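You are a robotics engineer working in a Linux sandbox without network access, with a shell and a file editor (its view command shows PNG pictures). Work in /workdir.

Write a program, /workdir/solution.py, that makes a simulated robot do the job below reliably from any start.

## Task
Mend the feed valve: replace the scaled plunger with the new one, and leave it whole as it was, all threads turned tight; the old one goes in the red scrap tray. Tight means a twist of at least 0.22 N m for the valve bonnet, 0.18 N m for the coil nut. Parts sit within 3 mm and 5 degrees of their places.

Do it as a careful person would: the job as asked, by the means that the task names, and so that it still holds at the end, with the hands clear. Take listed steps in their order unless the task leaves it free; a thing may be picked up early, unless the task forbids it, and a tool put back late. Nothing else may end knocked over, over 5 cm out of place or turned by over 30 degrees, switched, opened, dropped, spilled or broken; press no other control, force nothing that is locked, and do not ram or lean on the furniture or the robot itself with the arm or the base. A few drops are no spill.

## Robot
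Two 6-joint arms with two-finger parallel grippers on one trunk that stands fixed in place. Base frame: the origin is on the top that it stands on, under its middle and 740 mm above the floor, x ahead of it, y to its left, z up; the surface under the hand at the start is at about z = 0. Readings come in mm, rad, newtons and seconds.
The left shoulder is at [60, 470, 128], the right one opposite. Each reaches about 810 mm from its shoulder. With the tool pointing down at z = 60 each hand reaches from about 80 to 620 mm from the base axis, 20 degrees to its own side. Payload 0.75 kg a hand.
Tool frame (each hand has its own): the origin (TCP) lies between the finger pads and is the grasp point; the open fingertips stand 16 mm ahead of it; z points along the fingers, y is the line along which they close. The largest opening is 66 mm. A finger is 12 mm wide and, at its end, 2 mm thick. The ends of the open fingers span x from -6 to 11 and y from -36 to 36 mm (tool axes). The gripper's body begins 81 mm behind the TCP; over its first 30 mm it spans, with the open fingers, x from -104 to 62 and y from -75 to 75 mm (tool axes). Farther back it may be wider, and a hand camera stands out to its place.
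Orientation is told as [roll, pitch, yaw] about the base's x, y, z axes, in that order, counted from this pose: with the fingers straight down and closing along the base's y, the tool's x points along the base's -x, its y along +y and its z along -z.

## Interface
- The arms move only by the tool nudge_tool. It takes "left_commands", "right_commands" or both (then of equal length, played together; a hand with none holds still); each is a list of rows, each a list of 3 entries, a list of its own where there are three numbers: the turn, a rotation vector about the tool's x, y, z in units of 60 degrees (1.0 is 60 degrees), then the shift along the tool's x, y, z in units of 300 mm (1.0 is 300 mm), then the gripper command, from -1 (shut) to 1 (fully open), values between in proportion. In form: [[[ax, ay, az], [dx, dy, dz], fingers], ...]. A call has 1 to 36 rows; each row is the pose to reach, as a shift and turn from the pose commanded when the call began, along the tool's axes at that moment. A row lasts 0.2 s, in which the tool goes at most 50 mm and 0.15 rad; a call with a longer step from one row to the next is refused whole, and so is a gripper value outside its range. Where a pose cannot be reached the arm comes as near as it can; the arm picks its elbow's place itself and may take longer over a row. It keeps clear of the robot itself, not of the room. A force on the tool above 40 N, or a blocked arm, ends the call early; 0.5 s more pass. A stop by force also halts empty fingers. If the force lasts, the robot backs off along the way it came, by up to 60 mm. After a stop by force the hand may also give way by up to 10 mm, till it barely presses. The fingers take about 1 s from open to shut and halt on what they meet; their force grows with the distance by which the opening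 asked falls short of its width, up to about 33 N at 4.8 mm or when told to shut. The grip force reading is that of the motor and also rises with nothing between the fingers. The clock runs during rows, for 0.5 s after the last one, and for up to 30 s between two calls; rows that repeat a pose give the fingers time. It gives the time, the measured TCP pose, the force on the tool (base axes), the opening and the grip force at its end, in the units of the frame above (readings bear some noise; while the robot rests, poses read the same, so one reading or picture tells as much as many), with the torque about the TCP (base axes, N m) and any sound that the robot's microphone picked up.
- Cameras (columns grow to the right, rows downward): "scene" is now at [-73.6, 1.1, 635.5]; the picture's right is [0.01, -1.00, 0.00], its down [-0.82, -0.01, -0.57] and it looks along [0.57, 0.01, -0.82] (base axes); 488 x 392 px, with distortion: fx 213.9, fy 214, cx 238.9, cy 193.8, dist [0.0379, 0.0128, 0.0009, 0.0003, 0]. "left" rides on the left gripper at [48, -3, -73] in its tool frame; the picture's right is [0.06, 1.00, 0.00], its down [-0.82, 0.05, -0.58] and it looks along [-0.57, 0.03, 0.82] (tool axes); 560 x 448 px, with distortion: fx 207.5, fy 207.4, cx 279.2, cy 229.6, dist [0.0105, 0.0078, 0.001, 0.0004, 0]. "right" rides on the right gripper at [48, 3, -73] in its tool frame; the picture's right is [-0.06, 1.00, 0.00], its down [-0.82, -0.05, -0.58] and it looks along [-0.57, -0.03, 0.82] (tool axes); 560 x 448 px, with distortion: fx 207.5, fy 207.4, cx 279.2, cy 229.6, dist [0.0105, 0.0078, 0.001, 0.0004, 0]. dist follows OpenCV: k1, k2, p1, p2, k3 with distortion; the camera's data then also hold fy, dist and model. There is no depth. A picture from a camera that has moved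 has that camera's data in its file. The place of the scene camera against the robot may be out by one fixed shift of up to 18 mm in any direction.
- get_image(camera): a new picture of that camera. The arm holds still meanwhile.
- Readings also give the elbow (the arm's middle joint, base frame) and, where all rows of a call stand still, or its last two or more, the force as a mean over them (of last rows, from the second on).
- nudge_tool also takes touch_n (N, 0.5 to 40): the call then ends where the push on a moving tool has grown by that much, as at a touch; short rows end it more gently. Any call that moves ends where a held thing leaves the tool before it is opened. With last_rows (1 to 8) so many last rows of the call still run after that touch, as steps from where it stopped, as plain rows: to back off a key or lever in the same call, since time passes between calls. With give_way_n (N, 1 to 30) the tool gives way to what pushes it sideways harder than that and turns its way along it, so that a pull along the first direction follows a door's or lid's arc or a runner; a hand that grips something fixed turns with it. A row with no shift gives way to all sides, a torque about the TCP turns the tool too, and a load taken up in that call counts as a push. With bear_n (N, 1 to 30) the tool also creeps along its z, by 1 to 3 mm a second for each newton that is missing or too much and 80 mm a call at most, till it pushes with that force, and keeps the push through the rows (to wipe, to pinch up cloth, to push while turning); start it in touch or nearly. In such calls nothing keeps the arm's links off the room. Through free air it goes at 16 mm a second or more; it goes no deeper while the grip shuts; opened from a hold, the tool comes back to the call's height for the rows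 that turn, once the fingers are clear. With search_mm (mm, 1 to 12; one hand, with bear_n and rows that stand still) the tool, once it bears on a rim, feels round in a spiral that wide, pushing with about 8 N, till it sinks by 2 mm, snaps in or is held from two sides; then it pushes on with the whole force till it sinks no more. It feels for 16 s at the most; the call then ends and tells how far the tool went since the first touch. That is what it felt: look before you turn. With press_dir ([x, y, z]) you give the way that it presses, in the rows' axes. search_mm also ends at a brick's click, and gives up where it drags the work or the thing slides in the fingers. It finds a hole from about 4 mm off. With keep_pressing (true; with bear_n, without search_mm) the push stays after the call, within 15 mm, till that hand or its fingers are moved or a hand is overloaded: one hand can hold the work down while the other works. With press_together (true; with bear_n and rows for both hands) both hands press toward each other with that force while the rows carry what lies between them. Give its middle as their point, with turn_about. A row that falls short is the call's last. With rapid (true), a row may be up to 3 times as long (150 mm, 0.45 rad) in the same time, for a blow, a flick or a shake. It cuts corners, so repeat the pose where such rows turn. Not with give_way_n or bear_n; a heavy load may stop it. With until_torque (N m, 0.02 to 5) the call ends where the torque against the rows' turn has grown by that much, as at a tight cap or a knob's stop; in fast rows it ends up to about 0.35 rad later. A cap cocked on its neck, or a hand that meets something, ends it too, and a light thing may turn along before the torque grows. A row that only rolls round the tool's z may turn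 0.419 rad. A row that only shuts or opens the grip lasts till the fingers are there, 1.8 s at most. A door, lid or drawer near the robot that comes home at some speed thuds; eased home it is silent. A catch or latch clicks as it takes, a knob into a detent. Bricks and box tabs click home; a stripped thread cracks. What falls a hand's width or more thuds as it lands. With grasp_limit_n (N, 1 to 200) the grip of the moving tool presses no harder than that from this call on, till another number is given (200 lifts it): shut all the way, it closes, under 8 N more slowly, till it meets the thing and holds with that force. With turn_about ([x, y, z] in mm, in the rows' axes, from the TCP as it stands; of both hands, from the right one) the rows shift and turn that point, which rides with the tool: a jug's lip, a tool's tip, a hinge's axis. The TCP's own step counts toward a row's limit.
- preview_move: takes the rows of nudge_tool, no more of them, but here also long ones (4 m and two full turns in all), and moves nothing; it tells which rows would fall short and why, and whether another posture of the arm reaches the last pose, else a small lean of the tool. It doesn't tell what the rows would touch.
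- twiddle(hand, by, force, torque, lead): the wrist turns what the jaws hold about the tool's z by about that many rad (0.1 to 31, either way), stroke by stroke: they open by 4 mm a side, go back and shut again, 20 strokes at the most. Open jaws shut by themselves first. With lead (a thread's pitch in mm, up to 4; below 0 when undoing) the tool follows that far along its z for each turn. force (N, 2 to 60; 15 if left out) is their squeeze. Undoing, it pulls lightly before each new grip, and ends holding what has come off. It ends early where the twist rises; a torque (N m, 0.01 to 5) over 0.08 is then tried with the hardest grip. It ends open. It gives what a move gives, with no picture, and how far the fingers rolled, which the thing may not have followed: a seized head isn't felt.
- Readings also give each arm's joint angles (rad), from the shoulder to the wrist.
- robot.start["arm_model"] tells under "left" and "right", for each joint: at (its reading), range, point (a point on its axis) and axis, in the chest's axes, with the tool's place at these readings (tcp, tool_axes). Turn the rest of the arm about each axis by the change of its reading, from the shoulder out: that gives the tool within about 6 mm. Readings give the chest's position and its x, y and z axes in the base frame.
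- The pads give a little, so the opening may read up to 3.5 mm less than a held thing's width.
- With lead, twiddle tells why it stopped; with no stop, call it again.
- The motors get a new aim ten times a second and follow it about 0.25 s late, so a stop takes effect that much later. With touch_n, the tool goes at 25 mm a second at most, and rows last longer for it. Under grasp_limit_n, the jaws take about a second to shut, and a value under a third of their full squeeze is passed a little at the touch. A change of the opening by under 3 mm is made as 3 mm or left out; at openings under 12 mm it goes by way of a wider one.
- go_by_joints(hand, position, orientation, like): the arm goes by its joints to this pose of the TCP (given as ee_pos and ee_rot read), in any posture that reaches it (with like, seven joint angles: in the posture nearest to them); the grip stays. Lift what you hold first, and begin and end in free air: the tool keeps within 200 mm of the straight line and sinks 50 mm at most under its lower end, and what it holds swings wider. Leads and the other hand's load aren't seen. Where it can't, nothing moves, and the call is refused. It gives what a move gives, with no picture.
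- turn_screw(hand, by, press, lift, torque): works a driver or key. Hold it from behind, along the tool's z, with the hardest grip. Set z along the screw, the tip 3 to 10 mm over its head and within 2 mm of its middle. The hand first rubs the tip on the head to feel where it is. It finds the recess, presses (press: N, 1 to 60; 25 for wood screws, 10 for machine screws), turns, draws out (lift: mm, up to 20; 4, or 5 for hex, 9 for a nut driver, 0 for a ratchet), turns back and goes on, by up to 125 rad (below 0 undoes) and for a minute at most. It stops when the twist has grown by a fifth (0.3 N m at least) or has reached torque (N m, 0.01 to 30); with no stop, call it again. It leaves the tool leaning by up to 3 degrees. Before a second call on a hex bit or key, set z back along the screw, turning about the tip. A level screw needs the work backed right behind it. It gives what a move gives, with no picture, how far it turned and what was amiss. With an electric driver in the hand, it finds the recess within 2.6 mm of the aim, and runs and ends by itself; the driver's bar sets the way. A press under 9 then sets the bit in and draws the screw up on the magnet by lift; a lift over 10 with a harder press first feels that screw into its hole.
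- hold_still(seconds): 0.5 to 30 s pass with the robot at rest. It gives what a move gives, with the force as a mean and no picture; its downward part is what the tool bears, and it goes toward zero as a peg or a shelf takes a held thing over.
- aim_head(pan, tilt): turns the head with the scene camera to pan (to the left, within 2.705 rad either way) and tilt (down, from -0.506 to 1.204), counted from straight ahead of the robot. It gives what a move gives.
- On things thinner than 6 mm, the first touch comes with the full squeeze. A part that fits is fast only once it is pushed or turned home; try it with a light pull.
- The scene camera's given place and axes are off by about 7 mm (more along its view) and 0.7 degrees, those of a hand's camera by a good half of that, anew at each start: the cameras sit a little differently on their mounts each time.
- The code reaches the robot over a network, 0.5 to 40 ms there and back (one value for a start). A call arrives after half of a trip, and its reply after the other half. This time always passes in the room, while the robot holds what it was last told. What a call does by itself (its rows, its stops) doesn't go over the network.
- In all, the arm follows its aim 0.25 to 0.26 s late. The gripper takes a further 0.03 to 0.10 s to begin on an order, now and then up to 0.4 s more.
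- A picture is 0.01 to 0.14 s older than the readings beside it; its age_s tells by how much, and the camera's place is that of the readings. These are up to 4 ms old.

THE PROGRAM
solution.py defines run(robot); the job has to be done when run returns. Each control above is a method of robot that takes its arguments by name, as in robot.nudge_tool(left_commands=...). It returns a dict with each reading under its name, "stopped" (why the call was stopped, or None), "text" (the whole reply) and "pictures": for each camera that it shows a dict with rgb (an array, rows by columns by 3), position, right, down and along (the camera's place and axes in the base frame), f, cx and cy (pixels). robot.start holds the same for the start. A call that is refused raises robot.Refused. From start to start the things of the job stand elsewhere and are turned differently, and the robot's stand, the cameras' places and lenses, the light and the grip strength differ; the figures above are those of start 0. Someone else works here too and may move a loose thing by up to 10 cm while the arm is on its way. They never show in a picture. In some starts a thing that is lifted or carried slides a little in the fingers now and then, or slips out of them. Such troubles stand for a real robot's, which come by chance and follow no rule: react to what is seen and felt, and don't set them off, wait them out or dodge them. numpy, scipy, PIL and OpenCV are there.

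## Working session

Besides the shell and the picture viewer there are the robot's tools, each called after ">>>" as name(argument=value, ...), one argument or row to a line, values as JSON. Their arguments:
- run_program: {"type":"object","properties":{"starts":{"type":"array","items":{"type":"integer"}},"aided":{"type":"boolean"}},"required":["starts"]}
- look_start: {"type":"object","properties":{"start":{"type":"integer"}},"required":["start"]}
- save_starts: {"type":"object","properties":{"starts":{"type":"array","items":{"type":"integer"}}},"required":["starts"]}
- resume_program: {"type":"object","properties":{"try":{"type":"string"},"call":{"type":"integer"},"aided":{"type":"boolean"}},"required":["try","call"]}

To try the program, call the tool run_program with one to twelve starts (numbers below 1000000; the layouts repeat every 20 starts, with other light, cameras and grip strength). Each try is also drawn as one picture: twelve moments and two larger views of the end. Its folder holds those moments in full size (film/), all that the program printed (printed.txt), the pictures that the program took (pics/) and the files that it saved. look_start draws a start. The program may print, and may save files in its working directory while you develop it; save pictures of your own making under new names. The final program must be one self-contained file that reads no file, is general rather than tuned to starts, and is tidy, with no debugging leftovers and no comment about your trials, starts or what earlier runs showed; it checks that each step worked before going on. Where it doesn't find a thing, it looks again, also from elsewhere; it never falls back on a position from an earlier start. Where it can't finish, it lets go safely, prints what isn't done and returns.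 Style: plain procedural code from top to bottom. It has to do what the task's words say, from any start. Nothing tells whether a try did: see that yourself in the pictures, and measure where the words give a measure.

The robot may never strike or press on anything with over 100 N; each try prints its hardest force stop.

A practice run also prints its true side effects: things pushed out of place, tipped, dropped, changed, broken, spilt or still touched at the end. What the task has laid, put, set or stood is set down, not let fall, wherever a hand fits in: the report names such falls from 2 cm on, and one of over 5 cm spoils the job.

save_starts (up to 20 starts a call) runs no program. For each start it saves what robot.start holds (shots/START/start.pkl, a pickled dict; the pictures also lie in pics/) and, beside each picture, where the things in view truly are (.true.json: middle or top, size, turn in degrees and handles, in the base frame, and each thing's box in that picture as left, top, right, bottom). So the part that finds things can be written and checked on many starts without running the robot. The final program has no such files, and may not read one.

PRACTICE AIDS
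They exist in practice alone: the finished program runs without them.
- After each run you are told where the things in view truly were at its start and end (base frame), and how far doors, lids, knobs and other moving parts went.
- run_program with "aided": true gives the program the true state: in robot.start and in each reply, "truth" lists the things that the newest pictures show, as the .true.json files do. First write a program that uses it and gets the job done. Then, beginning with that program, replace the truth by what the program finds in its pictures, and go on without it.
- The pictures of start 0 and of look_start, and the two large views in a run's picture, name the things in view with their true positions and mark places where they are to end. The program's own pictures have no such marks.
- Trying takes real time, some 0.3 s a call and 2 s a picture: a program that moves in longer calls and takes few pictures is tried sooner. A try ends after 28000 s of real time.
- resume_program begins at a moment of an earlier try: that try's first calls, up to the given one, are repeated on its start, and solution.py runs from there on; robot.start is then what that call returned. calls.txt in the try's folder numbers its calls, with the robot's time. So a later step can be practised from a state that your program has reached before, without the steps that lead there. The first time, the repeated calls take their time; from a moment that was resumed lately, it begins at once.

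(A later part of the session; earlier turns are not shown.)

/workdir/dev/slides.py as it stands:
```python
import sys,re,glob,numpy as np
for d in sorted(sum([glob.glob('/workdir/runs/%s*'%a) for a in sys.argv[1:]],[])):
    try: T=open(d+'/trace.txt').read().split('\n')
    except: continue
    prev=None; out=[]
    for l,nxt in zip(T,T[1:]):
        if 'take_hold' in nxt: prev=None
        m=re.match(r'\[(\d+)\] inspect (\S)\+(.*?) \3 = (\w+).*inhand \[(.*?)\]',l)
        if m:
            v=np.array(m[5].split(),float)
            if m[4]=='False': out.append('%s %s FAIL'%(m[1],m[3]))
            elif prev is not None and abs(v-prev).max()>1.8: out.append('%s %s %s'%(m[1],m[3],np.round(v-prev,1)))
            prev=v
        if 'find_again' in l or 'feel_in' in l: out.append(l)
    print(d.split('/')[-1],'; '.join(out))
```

>>> run_program(
  starts=[5,9,19,18,16,17,20,21,22,23],
)

```text
start 5: the program ran to its end; ended at 762 s after 508 calls; force stops 0; side effects: none; picture: runs/034_start5/film.png
truly, at the start (base frame, mm): new plunger middle [287.0, -272.0, 38.0], turned -36.0 degrees; valve coil middle [360.0, -20.0, 101.0], turned -90.0 degrees; coil washer middle [355.0, -20.0, 126.0], turned -90.0 degrees; valve bonnet middle [355.0, -20.0, 102.0], turned -90.0 degrees; coil nut middle [355.0, -20.0, 137.0], turned -90.0 degrees; red scrap tray top [405.0, 190.0, 16.0], turned -180.0 degrees; feed valve body middle [355.0, -20.0, 43.0], turned -90.0 degrees; valve kit board middle [355.0, -20.0, 14.0], turned -90.0 degrees; red scrap tray middle [405.0, 190.0, 26.0], turned -90.0 degrees; valve leaflet middle [644.0, 198.0, 133.0], turned -91.0 degrees; red plug middle [224.0, 438.0, 7.0], turned -90.0 degrees
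truly, at the end (base frame, mm): new plunger middle [355.0, -19.0, 84.0], turned -25.0 degrees; valve coil middle [360.0, -19.0, 101.0], turned -91.0 degrees; coil washer middle [355.0, -21.0, 126.0], turned -96.0 degrees; valve bonnet middle [355.0, -20.0, 102.0], turned 16.0 degrees; coil nut middle [355.0, -20.0, 137.0], turned 68.0 degrees; scaled plunger middle [406.0, 189.0, 42.0], turned -88.0 degrees; red scrap tray top [405.0, 190.0, 16.0], turned -180.0 degrees; red plug middle [224.0, 438.0, 7.0], turned -90.0 degrees; red plug middle [224.0, 462.0, 7.0], turned -90.0 degrees; red scrap tray middle [405.0, 190.0, 26.0], turned -90.0 degrees; yellow plug middle [224.0, 485.0, 7.0], turned -90.0 degrees; red lead middle [381.0, 451.0, 3.0]; yellow plug middle [224.0, 509.0, 7.0], turned -90.0 degrees; green plug middle [224.0, 532.0, 7.0], turned -90.0 degrees; yellow lead middle [381.0, 498.0, 3.0]; blue work t-shirt middle [358.0, -558.0, 48.0], its own corners (two of the hem, then the upper outer ends) [[349.0, -465.0, 9.0], [377.0, -568.0, 6.0], [228.0, -477.0, 16.0], [417.0, -489.0, 5.0]], the middle of its top edge [326.0, -667.0, 9.0], 12% lying open
bonnet: twist 0.55 N m, 0.0 mm above its place
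nut: twist 0.38 N m, 0.0 mm above its place

start 9: the program ran to its end; ended at 717 s after 458 calls; force stops 0; side effects: none; picture: runs/034_start9/film.png
truly, at the start (base frame, mm): new plunger middle [306.0, -119.0, 38.0], turned 107.0 degrees; valve coil middle [360.0, -20.0, 101.0], turned -90.0 degrees; coil washer middle [355.0, -20.0, 126.0], turned -90.0 degrees; valve bonnet middle [355.0, -20.0, 102.0], turned -90.0 degrees; coil nut middle [355.0, -20.0, 137.0], turned -90.0 degrees; red scrap tray top [405.0, 190.0, 16.0], turned -180.0 degrees; feed valve body middle [355.0, -20.0, 43.0], turned -90.0 degrees; red scrap tray middle [405.0, 190.0, 26.0], turned -90.0 degrees; valve kit board middle [355.0, -20.0, 14.0], turned -90.0 degrees; valve leaflet middle [639.0, 191.0, 133.0], turned -90.0 degrees; red plug middle [224.0, 438.0, 7.0], turned -90.0 degrees; red lead middle [381.0, 450.0, 3.0]; red plug middle [224.0, 462.0, 7.0], turned -90.0 degrees
truly, at the end (base frame, mm): valve coil middle [360.0, -19.0, 101.0], turned -91.0 degrees; coil washer middle [356.0, -19.0, 126.0], turned -81.0 degrees; valve bonnet middle [355.0, -20.0, 102.0], turned 14.0 degrees; coil nut middle [355.0, -20.0, 137.0], turned 54.0 degrees; scaled plunger middle [405.0, 189.0, 42.0], turned -91.0 degrees; red scrap tray top [406.0, 190.0, 16.0], turned 180.0 degrees; red plug middle [224.0, 438.0, 7.0], turned -90.0 degrees; red plug middle [224.0, 462.0, 7.0], turned -90.0 degrees; red scrap tray middle [406.0, 190.0, 26.0], turned -90.0 degrees; yellow plug middle [224.0, 485.0, 7.0], turned -90.0 degrees; red lead middle [381.0, 450.0, 3.0]; yellow plug middle [224.0, 509.0, 7.0], turned -90.0 degrees; green plug middle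 [224.0, 532.0, 7.0], turned -90.0 degrees; blue work t-shirt middle [358.0, -558.0, 48.0], its own corners (two of the hem, then the upper outer ends) [[349.0, -465.0, 9.0], [377.0, -569.0, 6.0], [228.0, -478.0, 16.0], [417.0, -489.0, 5.0]], the middle of its top edge [325.0, -667.0, 9.0], 12% lying open; yellow lead middle [381.0, 498.0, 3.0]; green plug middle [224.0, 556.0, 7.0], turned -90.0 degrees
bonnet: twist 0.58 N m, 0.0 mm above its place
nut: twist 0.40 N m, 0.0 mm above its place

start 19: the program ran to its end; ended at 757 s after 485 calls; force stops 0; side effects: none; picture: runs/034_start19/film.png
truly, at the start (base frame, mm): new plunger middle [284.0, -179.0, 38.0], turned -109.0 degrees; valve coil middle [360.0, -20.0, 101.0], turned -90.0 degrees; coil washer middle [355.0, -20.0, 126.0], turned -90.0 degrees; valve bonnet middle [355.0, -20.0, 102.0], turned -90.0 degrees; coil nut middle [355.0, -20.0, 137.0], turned -90.0 degrees; red scrap tray top [405.0, 190.0, 16.0], turned -180.0 degrees; feed valve body middle [355.0, -20.0, 43.0], turned -90.0 degrees; valve kit board middle [355.0, -20.0, 14.0], turned -90.0 degrees; red scrap tray middle [405.0, 190.0, 26.0], turned -90.0 degrees; red plug middle [224.0, 438.0, 7.0], turned -90.0 degrees; valve leaflet middle [647.0, 160.0, 133.0], turned -90.0 degrees
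truly, at the end (base frame, mm): new plunger middle [355.0, -21.0, 84.0], turned -94.0 degrees; valve coil middle [360.0, -20.0, 101.0], turned -91.0 degrees; coil washer middle [355.0, -21.0, 126.0], turned -115.0 degrees; valve bonnet middle [355.0, -20.0, 102.0], turned 9.0 degrees; coil nut middle [355.0, -20.0, 137.0], turned 79.0 degrees; scaled plunger middle [406.0, 188.0, 42.0], turned -89.0 degrees; red scrap tray top [406.0, 189.0, 16.0], turned -180.0 degrees; red plug middle [224.0, 438.0, 7.0], turned -90.0 degrees; red plug middle [224.0, 462.0, 7.0], turned -90.0 degrees; red scrap tray middle [406.0, 189.0, 26.0], turned -90.0 degrees; yellow plug middle [224.0, 485.0, 7.0], turned -90.0 degrees; red lead middle [381.0, 450.0, 3.0]; yellow plug middle [224.0, 509.0, 7.0], turned -90.0 degrees; yellow lead middle [381.0, 498.0, 3.0]; green plug middle [224.0, 532.0, 7.0], turned -90.0 degrees; blue work t-shirt middle [358.0, -558.0, 48.0], its own corners (two of the hem, then the upper outer ends) [[349.0, -465.0, 9.0], [377.0, -569.0, 6.0], [228.0, -478.0, 16.0], [417.0, -489.0, 5.0]], the middle of its top edge [325.0, -667.0, 9.0], 12% lying open
bonnet: twist 0.54 N m, 0.0 mm above its place
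nut: twist 0.39 N m, 0.0 mm above its place

start 18: the program ran to its end; ended at 375 s after 269 calls; force stops 25, the hardest at 48 N; side effects: feed coil is still touched; picture: runs/034_start18/film.png
truly, at the start (base frame, mm): new plunger middle [326.0, -185.0, 38.0], turned -114.0 degrees; valve coil middle [359.0, 80.0, 101.0], turned -90.0 degrees; coil washer middle [355.0, 80.0, 126.0], turned -90.0 degrees; valve bonnet middle [355.0, 80.0, 102.0], turned -90.0 degrees; coil nut middle [355.0, 80.0, 137.0], turned -90.0 degrees; red scrap tray top [405.0, 290.0, 16.0], turned -180.0 degrees; feed valve body middle [355.0, 80.0, 43.0], turned -90.0 degrees; red scrap tray middle [405.0, 290.0, 26.0], turned -90.0 degrees; valve kit board middle [355.0, 80.0, 14.0], turned -90.0 degrees; valve leaflet middle [637.0, 295.0, 133.0], turned -90.0 degrees; red plug middle [224.0, 538.0, 7.0], turned -90.0 degrees
truly, at the end (base frame, mm): new plunger middle [326.0, -186.0, 38.0], turned -114.0 degrees; valve coil middle [357.0, 74.0, 102.0], turned -159.0 degrees; coil washer middle [235.0, 275.0, 16.0], turned -177.0 degrees; valve bonnet middle [355.0, 79.0, 103.0], turned -144.0 degrees; coil nut middle [296.0, 213.0, 19.0], turned 52.0 degrees; red scrap tray top [405.0, 290.0, 16.0], turned -180.0 degrees; feed valve body middle [355.0, 79.0, 43.0], turned -90.0 degrees; valve kit board middle [355.0, 79.0, 14.0], turned -90.0 degrees; red scrap tray middle [405.0, 290.0, 26.0], turned -90.0 degrees; blue work t-shirt middle [358.0, -458.0, 48.0], its own corners (two of the hem, then the upper outer ends) [[349.0, -365.0, 9.0], [377.0, -468.0, 6.0], [228.0, -377.0, 16.0], [417.0, -389.0, 5.0]], the middle of its top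 edge [326.0, -567.0, 9.0], 12% lying open; white laundry tote middle [335.0, -466.0, 38.0], turned -180.0 degrees; valve leaflet middle [637.0, 295.0, 133.0], turned -90.0 degrees
 (left hand): the force on the tool passed its limit at 42 N (the readings are from after the stop); the commanded pose is now the measured one
  [241] STOPPED stopped in row 4 (left hand): the force on the tool passed its limit at 48 N (the readings are from after the stop); the commanded pose is now the measured one
  [243] STOPPED stopped in row 4 (left hand): the force on the tool passed its limit at 42 N (the readings are from after the stop); the commanded pose is now the measured one
  [245] STOPPED stopped in row 4 (left hand): the force on the tool passed its limit at 40 N (the readings are from after the stop); the commanded pose is now the measured one
  [247] STOPPED stopped in row 4 (left hand): the force on the tool passed its limit at 40 N (the readings are from after the stop); the commanded pose is now the measured one
  [249] STOPPED stopped in row 4 (left hand): the force on the tool passed its limit at 41 N (the readings are from after the stop); the commanded pose is now the measured one
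  [251] STOPPED stopped in row 4 (left hand): the force on the tool passed its limit at 40 N (the readings are from after the stop); the commanded pose is now the measured one
  [253] STOPPED stopped in row 4 (left hand): the force on the tool passed its limit at 40 N (the readings are from after the stop); the commanded pose is now the measured one
  [255] STOPPED stopped in row 4 (left hand): the force on the tool passed its limit at 40 N (the readings are from after the stop); the commanded pose is now the measured one
  [258] STOPPED stopped in row 1 (left hand): the force on the tool passed its limit at 40 N (the readings are from after the stop); the commanded pose is now the measured one
  [260] STOPPED stopped in row 4 (left hand): the force on the tool passed its limit at 40 N (the readings are from after the stop); the commanded pose is now the measured one
  [262] STOPPED stopped in row 4 (left hand): the force on the tool passed its limit at 40 N (the readings are from after the stop); the commanded pose is now the measured one
  [264] STOPPED stopped in row 4 (left hand): the force on the tool passed its limit at 40 N (the readings are from after the stop); the commanded pose is now the measured one
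  [266] STOPPED stopped in row 4 (left hand): the force on the tool passed its limit at 40 N (the readings are from after the stop); the commanded pose is now the measured one
FAILED the coil does not come off ['mend', 'move_part', 'take_off']

start 16: the program ran to its end; ended at 747 s after 492 calls; force stops 0; side effects: none; picture: runs/034_start16/film.png
truly, at the start (base frame, mm): new plunger middle [309.0, -280.0, 38.0], turned -71.0 degrees; valve coil middle [360.0, -20.0, 101.0], turned -90.0 degrees; coil washer middle [355.0, -20.0, 126.0], turned -90.0 degrees; valve bonnet middle [355.0, -20.0, 102.0], turned -90.0 degrees; coil nut middle [355.0, -20.0, 137.0], turned -90.0 degrees; red scrap tray top [405.0, 190.0, 16.0], turned -180.0 degrees; red scrap tray middle [405.0, 190.0, 26.0], turned -90.0 degrees; feed valve body middle [355.0, -20.0, 43.0], turned -90.0 degrees; valve kit board middle [355.0, -20.0, 14.0], turned -90.0 degrees; valve leaflet middle [648.0, 191.0, 133.0], turned -90.0 degrees; red lead middle [381.0, 451.0, 3.0]; red plug middle [224.0, 438.0, 7.0], turned -90.0 degrees; blue work t-shirt middle [358.0, -558.0, 48.0], its own corners (two of the hem, then the upper outer ends) [[349.0, -465.0, 9.0], [377.0, -568.0, 6.0], [228.0, -477.0, 16.0], [417.0, -489.0, 5.0]], the middle of its top edge [326.0, -667.0, 9.0], 12% lying open; red plug middle [224.0, 462.0, 7.0], turned -90.0 degrees
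truly, at the end (base frame, mm): new plunger middle [354.0, -21.0, 84.0], turned -56.0 degrees; valve coil middle [360.0, -21.0, 101.0], turned -91.0 degrees; coil washer middle [354.0, -20.0, 126.0], turned -97.0 degrees; valve bonnet middle [355.0, -20.0, 102.0], turned 12.0 degrees; coil nut middle [355.0, -20.0, 137.0], turned 12.0 degrees; scaled plunger middle [405.0, 190.0, 42.0], turned -89.0 degrees; red scrap tray top [405.0, 189.0, 16.0], turned 180.0 degrees; red plug middle [224.0, 438.0, 7.0], turned -90.0 degrees; red plug middle [224.0, 462.0, 7.0], turned -90.0 degrees; red scrap tray middle [405.0, 189.0, 26.0], turned -90.0 degrees; yellow plug middle [224.0, 485.0, 7.0], turned -90.0 degrees; red lead middle [381.0, 451.0, 3.0]; yellow plug middle [224.0, 509.0, 7.0], turned -90.0 degrees; yellow lead middle [381.0, 498.0, 3.0]; green plug middle [224.0, 532.0, 7.0], turned -90.0 degrees; blue work t-shirt middle [358.0, -558.0, 48.0], its own corners (two of the hem, then the upper outer ends) [[349.0, -465.0, 9.0], [377.0, -568.0, 6.0], [228.0, -477.0, 16.0], [417.0, -489.0, 5.0]], the middle of its top edge [326.0, -667.0, 9.0], 12% lying open
bonnet: twist 0.49 N m, 0.0 mm above its place
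  [447] STOPPED stopped in row 31 (right hand): the held thing left the tool; the commanded pose is now the measured one
nut: twist 0.43 N m, 0.0 mm above its place

start 17: the program ran to its end; ended at 742 s after 472 calls; force stops 0; side effects: none; picture: runs/034_start17/film.png
truly, at the start (base frame, mm): new plunger middle [275.0, -202.0, 38.0], turned -17.0 degrees; valve coil middle [360.0, -20.0, 101.0], turned -90.0 degrees; coil washer middle [355.0, -20.0, 126.0], turned -90.0 degrees; valve bonnet middle [355.0, -20.0, 102.0], turned -90.0 degrees; coil nut middle [355.0, -20.0, 137.0], turned -90.0 degrees; red scrap tray top [405.0, 190.0, 16.0], turned -180.0 degrees; feed valve body middle [355.0, -20.0, 43.0], turned -90.0 degrees; valve kit board middle [355.0, -20.0, 14.0], turned -90.0 degrees; red scrap tray middle [405.0, 190.0, 26.0], turned -90.0 degrees; valve leaflet middle [637.0, 195.0, 133.0], turned -90.0 degrees; red plug middle [224.0, 438.0, 7.0], turned -90.0 degrees
truly, at the end (base frame, mm): new plunger middle [355.0, -19.0, 84.0], turned -17.0 degrees; valve coil middle [360.0, -20.0, 101.0], turned -91.0 degrees; coil washer middle [355.0, -21.0, 126.0], turned -95.0 degrees; valve bonnet middle [355.0, -20.0, 102.0], turned 17.0 degrees; coil nut middle [355.0, -20.0, 137.0], turned 63.0 degrees; scaled plunger middle [406.0, 188.0, 42.0], turned -88.0 degrees; red scrap tray top [406.0, 189.0, 16.0], turned 180.0 degrees; red plug middle [224.0, 438.0, 7.0], turned -90.0 degrees; red plug middle [224.0, 462.0, 7.0], turned -90.0 degrees; yellow plug middle [224.0, 485.0, 7.0], turned -90.0 degrees; yellow plug middle [224.0, 509.0, 7.0], turned -90.0 degrees; red scrap tray middle [406.0, 189.0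, 26.0], turned -90.0 degrees; green plug middle [224.0, 532.0, 7.0], turned -90.0 degrees; red lead middle [381.0, 450.0, 3.0]; green plug middle [224.0, 556.0, 7.0], turned -90.0 degrees; blue work t-shirt middle [358.0, -558.0, 48.0], its own corners (two of the hem, then the upper outer ends) [[349.0, -465.0, 9.0], [377.0, -569.0, 6.0], [228.0, -478.0, 16.0], [417.0, -489.0, 5.0]], the middle of its top edge [325.0, -667.0, 9.0], 12% lying open
bonnet: twist 0.61 N m, 0.0 mm above its place
nut: twist 0.38 N m, 0.0 mm above its place

start 20: the program ran to its end; ended at 768 s after 506 calls; force stops 0; side effects: none; picture: runs/034_start20/film.png
truly, at the start (base frame, mm): new plunger middle [271.0, -237.0, 38.0], turned 171.0 degrees; valve coil middle [360.0, -20.0, 101.0], turned -90.0 degrees; coil washer middle [355.0, -20.0, 126.0], turned -90.0 degrees; valve bonnet middle [355.0, -20.0, 102.0], turned -90.0 degrees; coil nut middle [355.0, -20.0, 137.0], turned -90.0 degrees; red scrap tray top [405.0, 190.0, 16.0], turned -180.0 degrees; red scrap tray middle [405.0, 190.0, 26.0], turned -90.0 degrees; feed valve body middle [355.0, -20.0, 43.0], turned -90.0 degrees; valve kit board middle [355.0, -20.0, 14.0], turned -90.0 degrees; valve leaflet middle [643.0, 209.0, 133.0], turned -89.0 degrees; red plug middle [224.0, 438.0, 7.0], turned -90.0 degrees; red lead middle [381.0, 451.0, 3.0]; red plug middle [224.0, 462.0, 7.0], turned -90.0 degrees; yellow plug middle [224.0, 485.0, 7.0], turned -90.0 degrees
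truly, at the end (base frame, mm): new plunger middle [355.0, -20.0, 84.0], turned -175.0 degrees; valve coil middle [360.0, -20.0, 101.0], turned -91.0 degrees; coil washer middle [354.0, -20.0, 126.0], turned -94.0 degrees; valve bonnet middle [355.0, -20.0, 102.0], turned -19.0 degrees; coil nut middle [355.0, -20.0, 137.0], turned 53.0 degrees; scaled plunger middle [408.0, 190.0, 42.0], turned -89.0 degrees; red scrap tray top [406.0, 189.0, 16.0], turned -180.0 degrees; red plug middle [224.0, 438.0, 7.0], turned -90.0 degrees; red plug middle [224.0, 462.0, 7.0], turned -90.0 degrees; yellow plug middle [224.0, 485.0, 7.0], turned -90.0 degrees; yellow plug middle [224.0, 509.0, 7.0], turned -90.0 degrees; red scrap tray middle [406.0, 189.0, 26.0], turned -90.0 degrees; red lead middle [381.0, 451.0, 3.0]; green plug middle [224.0, 532.0, 7.0], turned -90.0 degrees; yellow lead middle [381.0, 498.0, 3.0]; green plug middle [224.0, 556.0, 7.0], turned -90.0 degrees
bonnet: twist 0.47 N m, 0.0 mm above its place
nut: twist 0.38 N m, 0.0 mm above its place

start 21: the program ran to its end; ended at 757 s after 488 calls; force stops 0; side effects: none; picture: runs/034_start21/film.png
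truly, at the start (base frame, mm): new plunger middle [328.0, -254.0, 38.0], turned -54.0 degrees; valve coil middle [360.0, -20.0, 101.0], turned -90.0 degrees; coil washer middle [355.0, -20.0, 126.0], turned -90.0 degrees; valve bonnet middle [355.0, -20.0, 102.0], turned -90.0 degrees; coil nut middle [355.0, -20.0, 137.0], turned -90.0 degrees; red scrap tray top [405.0, 190.0, 16.0], turned -180.0 degrees; red scrap tray middle [405.0, 190.0, 26.0], turned -90.0 degrees; feed valve body middle [355.0, -20.0, 43.0], turned -90.0 degrees; valve kit board middle [355.0, -20.0, 14.0], turned -90.0 degrees; valve leaflet middle [642.0, 188.0, 133.0], turned -90.0 degrees; red plug middle [224.0, 438.0, 7.0], turned -90.0 degrees; red lead middle [381.0, 450.0, 3.0]; red plug middle [224.0, 462.0, 7.0], turned -90.0 degrees; yellow plug middle [224.0, 485.0, 7.0], turned -90.0 degrees
truly, at the end (base frame, mm): valve coil middle [360.0, -21.0, 101.0], turned -91.0 degrees; coil washer middle [356.0, -20.0, 126.0], turned -93.0 degrees; valve bonnet middle [355.0, -20.0, 102.0], turned 17.0 degrees; coil nut middle [355.0, -20.0, 137.0], turned 80.0 degrees; scaled plunger middle [405.0, 191.0, 42.0], turned -89.0 degrees; red scrap tray top [405.0, 190.0, 16.0], turned 180.0 degrees; red plug middle [224.0, 438.0, 7.0], turned -90.0 degrees; red plug middle [224.0, 462.0, 7.0], turned -90.0 degrees; yellow plug middle [224.0, 485.0, 7.0], turned -90.0 degrees; red scrap tray middle [405.0, 190.0, 26.0], turned -90.0 degrees; red lead middle [381.0, 450.0, 3.0]; yellow plug middle [224.0, 509.0, 7.0], turned -90.0 degrees; green plug middle [224.0, 532.0, 7.0], turned -90.0 degrees; yellow lead middle [381.0, 498.0, 3.0]; blue work t-shirt middle [358.0, -558.0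, 48.0], its own corners (two of the hem, then the upper outer ends) [[349.0, -465.0, 9.0], [377.0, -569.0, 6.0], [228.0, -478.0, 16.0], [417.0, -489.0, 5.0]], the middle of its top edge [325.0, -667.0, 9.0], 12% lying open; green plug middle [224.0, 556.0, 7.0], turned -90.0 degrees
bonnet: twist 0.70 N m, 0.0 mm above its place
nut: twist 0.38 N m, 0.0 mm above its place

start 22: the program ran to its end; ended at 743 s after 481 calls; force stops 0; side effects: none; picture: runs/034_start22/film.png
truly, at the start (base frame, mm): new plunger middle [260.0, -250.0, 38.0], turned 125.0 degrees; valve coil middle [360.0, -20.0, 101.0], turned -90.0 degrees; coil washer middle [355.0, -20.0, 126.0], turned -90.0 degrees; valve bonnet middle [355.0, -20.0, 102.0], turned -90.0 degrees; coil nut middle [355.0, -20.0, 137.0], turned -90.0 degrees; red scrap tray top [405.0, 190.0, 16.0], turned -180.0 degrees; feed valve body middle [355.0, -20.0, 43.0], turned -90.0 degrees; valve kit board middle [355.0, -20.0, 14.0], turned -90.0 degrees; red scrap tray middle [405.0, 190.0, 26.0], turned -90.0 degrees; valve leaflet middle [637.0, 195.0, 133.0], turned -90.0 degrees; red plug middle [224.0, 438.0, 7.0], turned -90.0 degrees
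truly, at the end (base frame, mm): valve coil middle [359.0, -21.0, 101.0], turned -91.0 degrees; coil washer middle [354.0, -21.0, 126.0], turned -96.0 degrees; valve bonnet middle [355.0, -20.0, 102.0], turned 14.0 degrees; coil nut middle [355.0, -20.0, 137.0], turned 64.0 degrees; scaled plunger middle [406.0, 190.0, 42.0], turned -90.0 degrees; red scrap tray top [406.0, 189.0, 16.0], turned 180.0 degrees; red plug middle [224.0, 438.0, 7.0], turned -90.0 degrees; red plug middle [224.0, 462.0, 7.0], turned -90.0 degrees; yellow plug middle [224.0, 485.0, 7.0], turned -90.0 degrees; red scrap tray middle [406.0, 189.0, 26.0], turned -90.0 degrees; yellow plug middle [224.0, 509.0, 7.0], turned -90.0 degrees; red lead middle [381.0, 450.0, 3.0]; green plug middle [224.0, 532.0, 7.0], turned -90.0 degrees; yellow lead middle [381.0, 498.0, 3.0]; blue work t-shirt middle [358.0, -558.0, 48.0], its own corners (two of the hem, then the upper outer ends) [[349.0, -465.0, 9.0], [377.0, -569.0, 6.0], [228.0, -478.0, 16.0], [417.0, -489.0, 5.0]], the middle of its top edge [325.0, -667.0, 9.0], 12% lying open; green plug middle [224.0, 556.0, 7.0], turned -90.0 degrees
bonnet: twist 0.58 N m, 0.0 mm above its place
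nut: twist 0.39 N m, 0.0 mm above its place

start 23: the program ran to its end; ended at 695 s after 432 calls; force stops 0; side effects: none; picture: runs/034_start23/film.png
truly, at the start (base frame, mm): new plunger middle [299.0, -128.0, 38.0], turned -34.0 degrees; valve coil middle [360.0, -20.0, 101.0], turned -90.0 degrees; coil washer middle [355.0, -20.0, 126.0], turned -90.0 degrees; valve bonnet middle [355.0, -20.0, 102.0], turned -90.0 degrees; coil nut middle [355.0, -20.0, 137.0], turned -90.0 degrees; red scrap tray top [405.0, 190.0, 16.0], turned -180.0 degrees; red scrap tray middle [405.0, 190.0, 26.0], turned -90.0 degrees; feed valve body middle [355.0, -20.0, 43.0], turned -90.0 degrees; valve kit board middle [355.0, -20.0, 14.0], turned -90.0 degrees; valve leaflet middle [637.0, 195.0, 133.0], turned -90.0 degrees; red plug middle [224.0, 438.0, 7.0], turned -90.0 degrees; red lead middle [381.0, 450.0, 3.0]; red plug middle [224.0, 462.0, 7.0], turned -90.0 degrees; yellow plug middle [224.0, 485.0, 7.0], turned -90.0 degrees; yellow lead middle [381.0, 498.0, 3.0]
truly, at the end (base frame, mm): valve coil middle [359.0, -21.0, 101.0], turned -91.0 degrees; coil washer middle [354.0, -20.0, 126.0], turned -95.0 degrees; valve bonnet middle [355.0, -20.0, 102.0], turned -42.0 degrees; coil nut middle [355.0, -20.0, 137.0], turned 65.0 degrees; scaled plunger middle [406.0, 189.0, 42.0], turned -89.0 degrees; red scrap tray top [405.0, 190.0, 16.0], turned 180.0 degrees; red plug middle [224.0, 438.0, 7.0], turned -90.0 degrees; red scrap tray middle [405.0, 190.0, 26.0], turned -90.0 degrees; red plug middle [224.0, 462.0, 7.0], turned -90.0 degrees; yellow plug middle [224.0, 485.0, 7.0], turned -90.0 degrees; red lead middle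 [381.0, 450.0, 3.0]; blue work t-shirt middle [358.0, -558.0, 48.0], its own corners (two of the hem, then the upper outer ends) [[349.0, -465.0, 9.0], [377.0, -569.0, 6.0], [228.0, -478.0, 16.0], [417.0, -489.0, 5.0]], the middle of its top edge [325.0, -667.0, 9.0], 12% lying open; yellow plug middle [224.0, 509.0, 7.0], turned -90.0 degrees; white laundry tote middle [335.0, -566.0, 38.0], turned -180.0 degrees; green plug middle [224.0, 532.0, 7.0], turned -90.0 degrees; yellow lead middle [381.0, 498.0, 3.0]
bonnet: twist 0.55 N m, 0.0 mm above its place
nut: twist 0.38 N m, 0.0 mm above its place
```

```bash
cd /workdir && python3 dev/slides.py 033 034; sed -n '/> take_off l washer/,$p' runs/034_start18/trace.txt | sed -E 's/inspect (\S+) [a-z]+ = /\1 /' | cut -c1-140 | head -34; head -8 runs/034_start18/printed.txt | cut -c1-140
```

```text
033_start6 
034_start16 
034_start17 
034_start18 [84] > find_again l+nut nut; 206 coil FAIL
034_start19 
034_start20 339 coil [0.1 0.  5. ]; 347 coil [ 0.  -0.   3.7]
034_start21 340 coil [ 0.1 -0.1  3.7]; 360 coil [0.  0.  5.5]
034_start22 
034_start23 
034_start5 
034_start9 200 old plunger [-0.2  0.1  3.1]
[124] > take_off l washer
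[127] l True boa 0.68 bod 0.71 bon 0.67 coi 0.34 was 0.96 at [ -0.4   0.7 124.5] tilt [-0.  0.]
[127] check_on_valve l washer = 0.0 
[127] settle l = None [-0.5 -0.1 -0. ]
[129] l True boa 0.66 bod 0.75 bon 0.74 coi 0.37 was 0.55 at [ -0.3   0.8 121.9] tilt [-0.  0.]
[132] settle l = None [-0.  -0.1  0.1]
[132] settle l = None [-0.  -0.1  0.1]
[134] take_hold l washer = False 56.4
[137] l True boa 0.70 bod 0.78 bon 0.67 coi 0.72 was 0.93 at [ -0.2   0.5 124.8] tilt [-0.  0.]
[137] check_on_valve l washer = 0.0 
[137] settle l = None [-0.5 -0.7  1. ]
[139] l True boa 0.67 bod 0.76 bon 0.91 coi 0.62 was 0.64 at [  0.1   0.5 121.9] tilt [-0.  0.]
[139] settle l = None [0.2 0.7 0.5]
[139] settle l = None [0.2 0.7 0.5]
[141] take_hold l washer = False 56.4
[144] l True boa 0.64 bod 0.78 bon 0.66 coi 0.75 was 0.98 at [ -0.1   0.2 124.1] tilt [-0.  0.]
[144] check_on_valve l washer = 0.0 
[144] settle l = None [-0.1  0.5 -0.8]
[146] l True boa 0.63 bod 0.76 bon 0.90 coi 0.71 was 0.75 at [  0.    0.2 121.9] tilt [-0.  0.]
[146] settle l = None [-0.2  0.4 -0.5]
[146] settle l = None [-0.2  0.4 -0.5]
[148] l+washer True boa 0.65 bod 0.72 bon 0.88 coi 0.48 was 0.79 at [ -0.8   0.2 123.3] tilt [-0.1  0.4] inhand [5.9 0.2 0.2]
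[148] take_hold l washer = True 33.3
[151] l+washer True boa 0.61 bod 0.76 coi 0.55 was 1.00 at [ -0.5   0.4 154.5] tilt [ 0.  -0.1] inhand [ 6.   0.1 -0.3]
[151] > park l+washer
[153] is_bare l+washer = True [-120  195]
[153] > set_down l+washer
[155] l+washer True boa 1.00 was 0.87 at [-119.3  193.9   27.7] tilt [-0.1  0.2] inhand [ 5.9  0.1 -0.6]
[159] > take_off l coil
[162] l True boa 0.66 bod 0.76 bon 0.66 coi 0.74 at [ 0.   0.9 79.4] tilt [-0.   0.1]
[162] check_on_valve l coil = 0.0 
[162] settle l = None [-0.9  0.1 -0.1]
[164] l False boa 0.67 bod 0.74 bon 0.85 coi 0.26 at [ 0.   0.9 78.6] tilt [-0.   0.1]
[170] settle l = None [-0.2  0.9  0.1]
  [83] STOPPED stopped in row 5 (left hand): the held thing left the tool; the commanded pose is now the measured one
the nut is not where it should be; looking for it
  [201] STOPPED stopped in row 4 (left hand): the force on the tool passed its limit at 41 N (the readings are from after the stop); the com
  [203] STOPPED stopped in row 4 (left hand): the force on the tool passed its limit at 40 N (the readings are from after the stop); the com
  [219] STOPPED stopped in row 8 (left hand): the force on the tool passed its limit at 46 N (the readings are from after the stop); the com
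  [222] STOPPED stopped in row 4 (left hand): the force on the tool passed its limit at 48 N (the readings are from after the stop); the com
  [224] STOPPED stopped in row 3 (left hand): the force on the tool passed its limit at 44 N (the readings are from after the stop); the com
  [226] STOPPED stopped in row 4 (left hand): the force on the tool passed its limit at 43 N (the readings are from after the stop); the com
```

```bash
cd /workdir && ls && wc -l src/*.py dev/*.py && cat mk.sh && ls runs | tail -30
```

```text
__pycache__
dev
mk.sh
pics
runs
shots
solution.py
src
start0
    62 src/10_math.py
   145 src/20_shapes.py
   147 src/30_vision.py
   117 src/40_arm.py
   207 src/50_look.py
   135 src/55_find.py
   192 src/60_move.py
   241 src/70_handle.py
   312 src/80_job.py
    33 dev/ba.py
    21 dev/base0.py
    52 dev/base1.py
    12 dev/calls.py
    26 dev/exp1.py
    24 dev/exp2.py
    12 dev/exp3.py
    25 dev/full.py
    40 dev/geo.py
    43 dev/geo0.py
    38 dev/hook.py
    12 dev/joints.py
   128 dev/lib1.py
    20 dev/mont.py
     9 dev/replay.py
    24 dev/show.py
    15 dev/slides.py
  1558 dev/sol.py
    16 dev/t_all.py
    25 dev/t_ba.py
    15 dev/t_ba2.py
    13 dev/t_fit.py
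    29 dev/t_fk.py
    15 dev/t_hold.py
    23 dev/t_hyst.py
    20 dev/t_inhand.py
    24 dev/t_kin.py
    35 dev/t_kin2.py
    20 dev/t_pl.py
    21 dev/t_tip.py
    15 dev/tw.py
   159 dev/vis0.py
    13 dev/zoom.py
  4093 total
#!/bin/bash
cd /workdir; if [ -n "$1" ]; then cat src/*.py dev/hook.py "$@" > solution.py; else cat src/*.py > solution.py; fi; python3 -m py_compile solution.py; cat src/*.py > dev/sol.py
027_start9
028_start11
028_start12
028_start13
028_start14
028_start5
028_start6
029_start5
030_start11
030_start12
030_start13
030_start14
030_start15
030_start16
030_start17
030_start19
030_start6
031_start17
032_start5
033_start6
034_start16
034_start17
034_start18
034_start19
034_start20
034_start21
034_start22
034_start23
034_start5
034_start9
```

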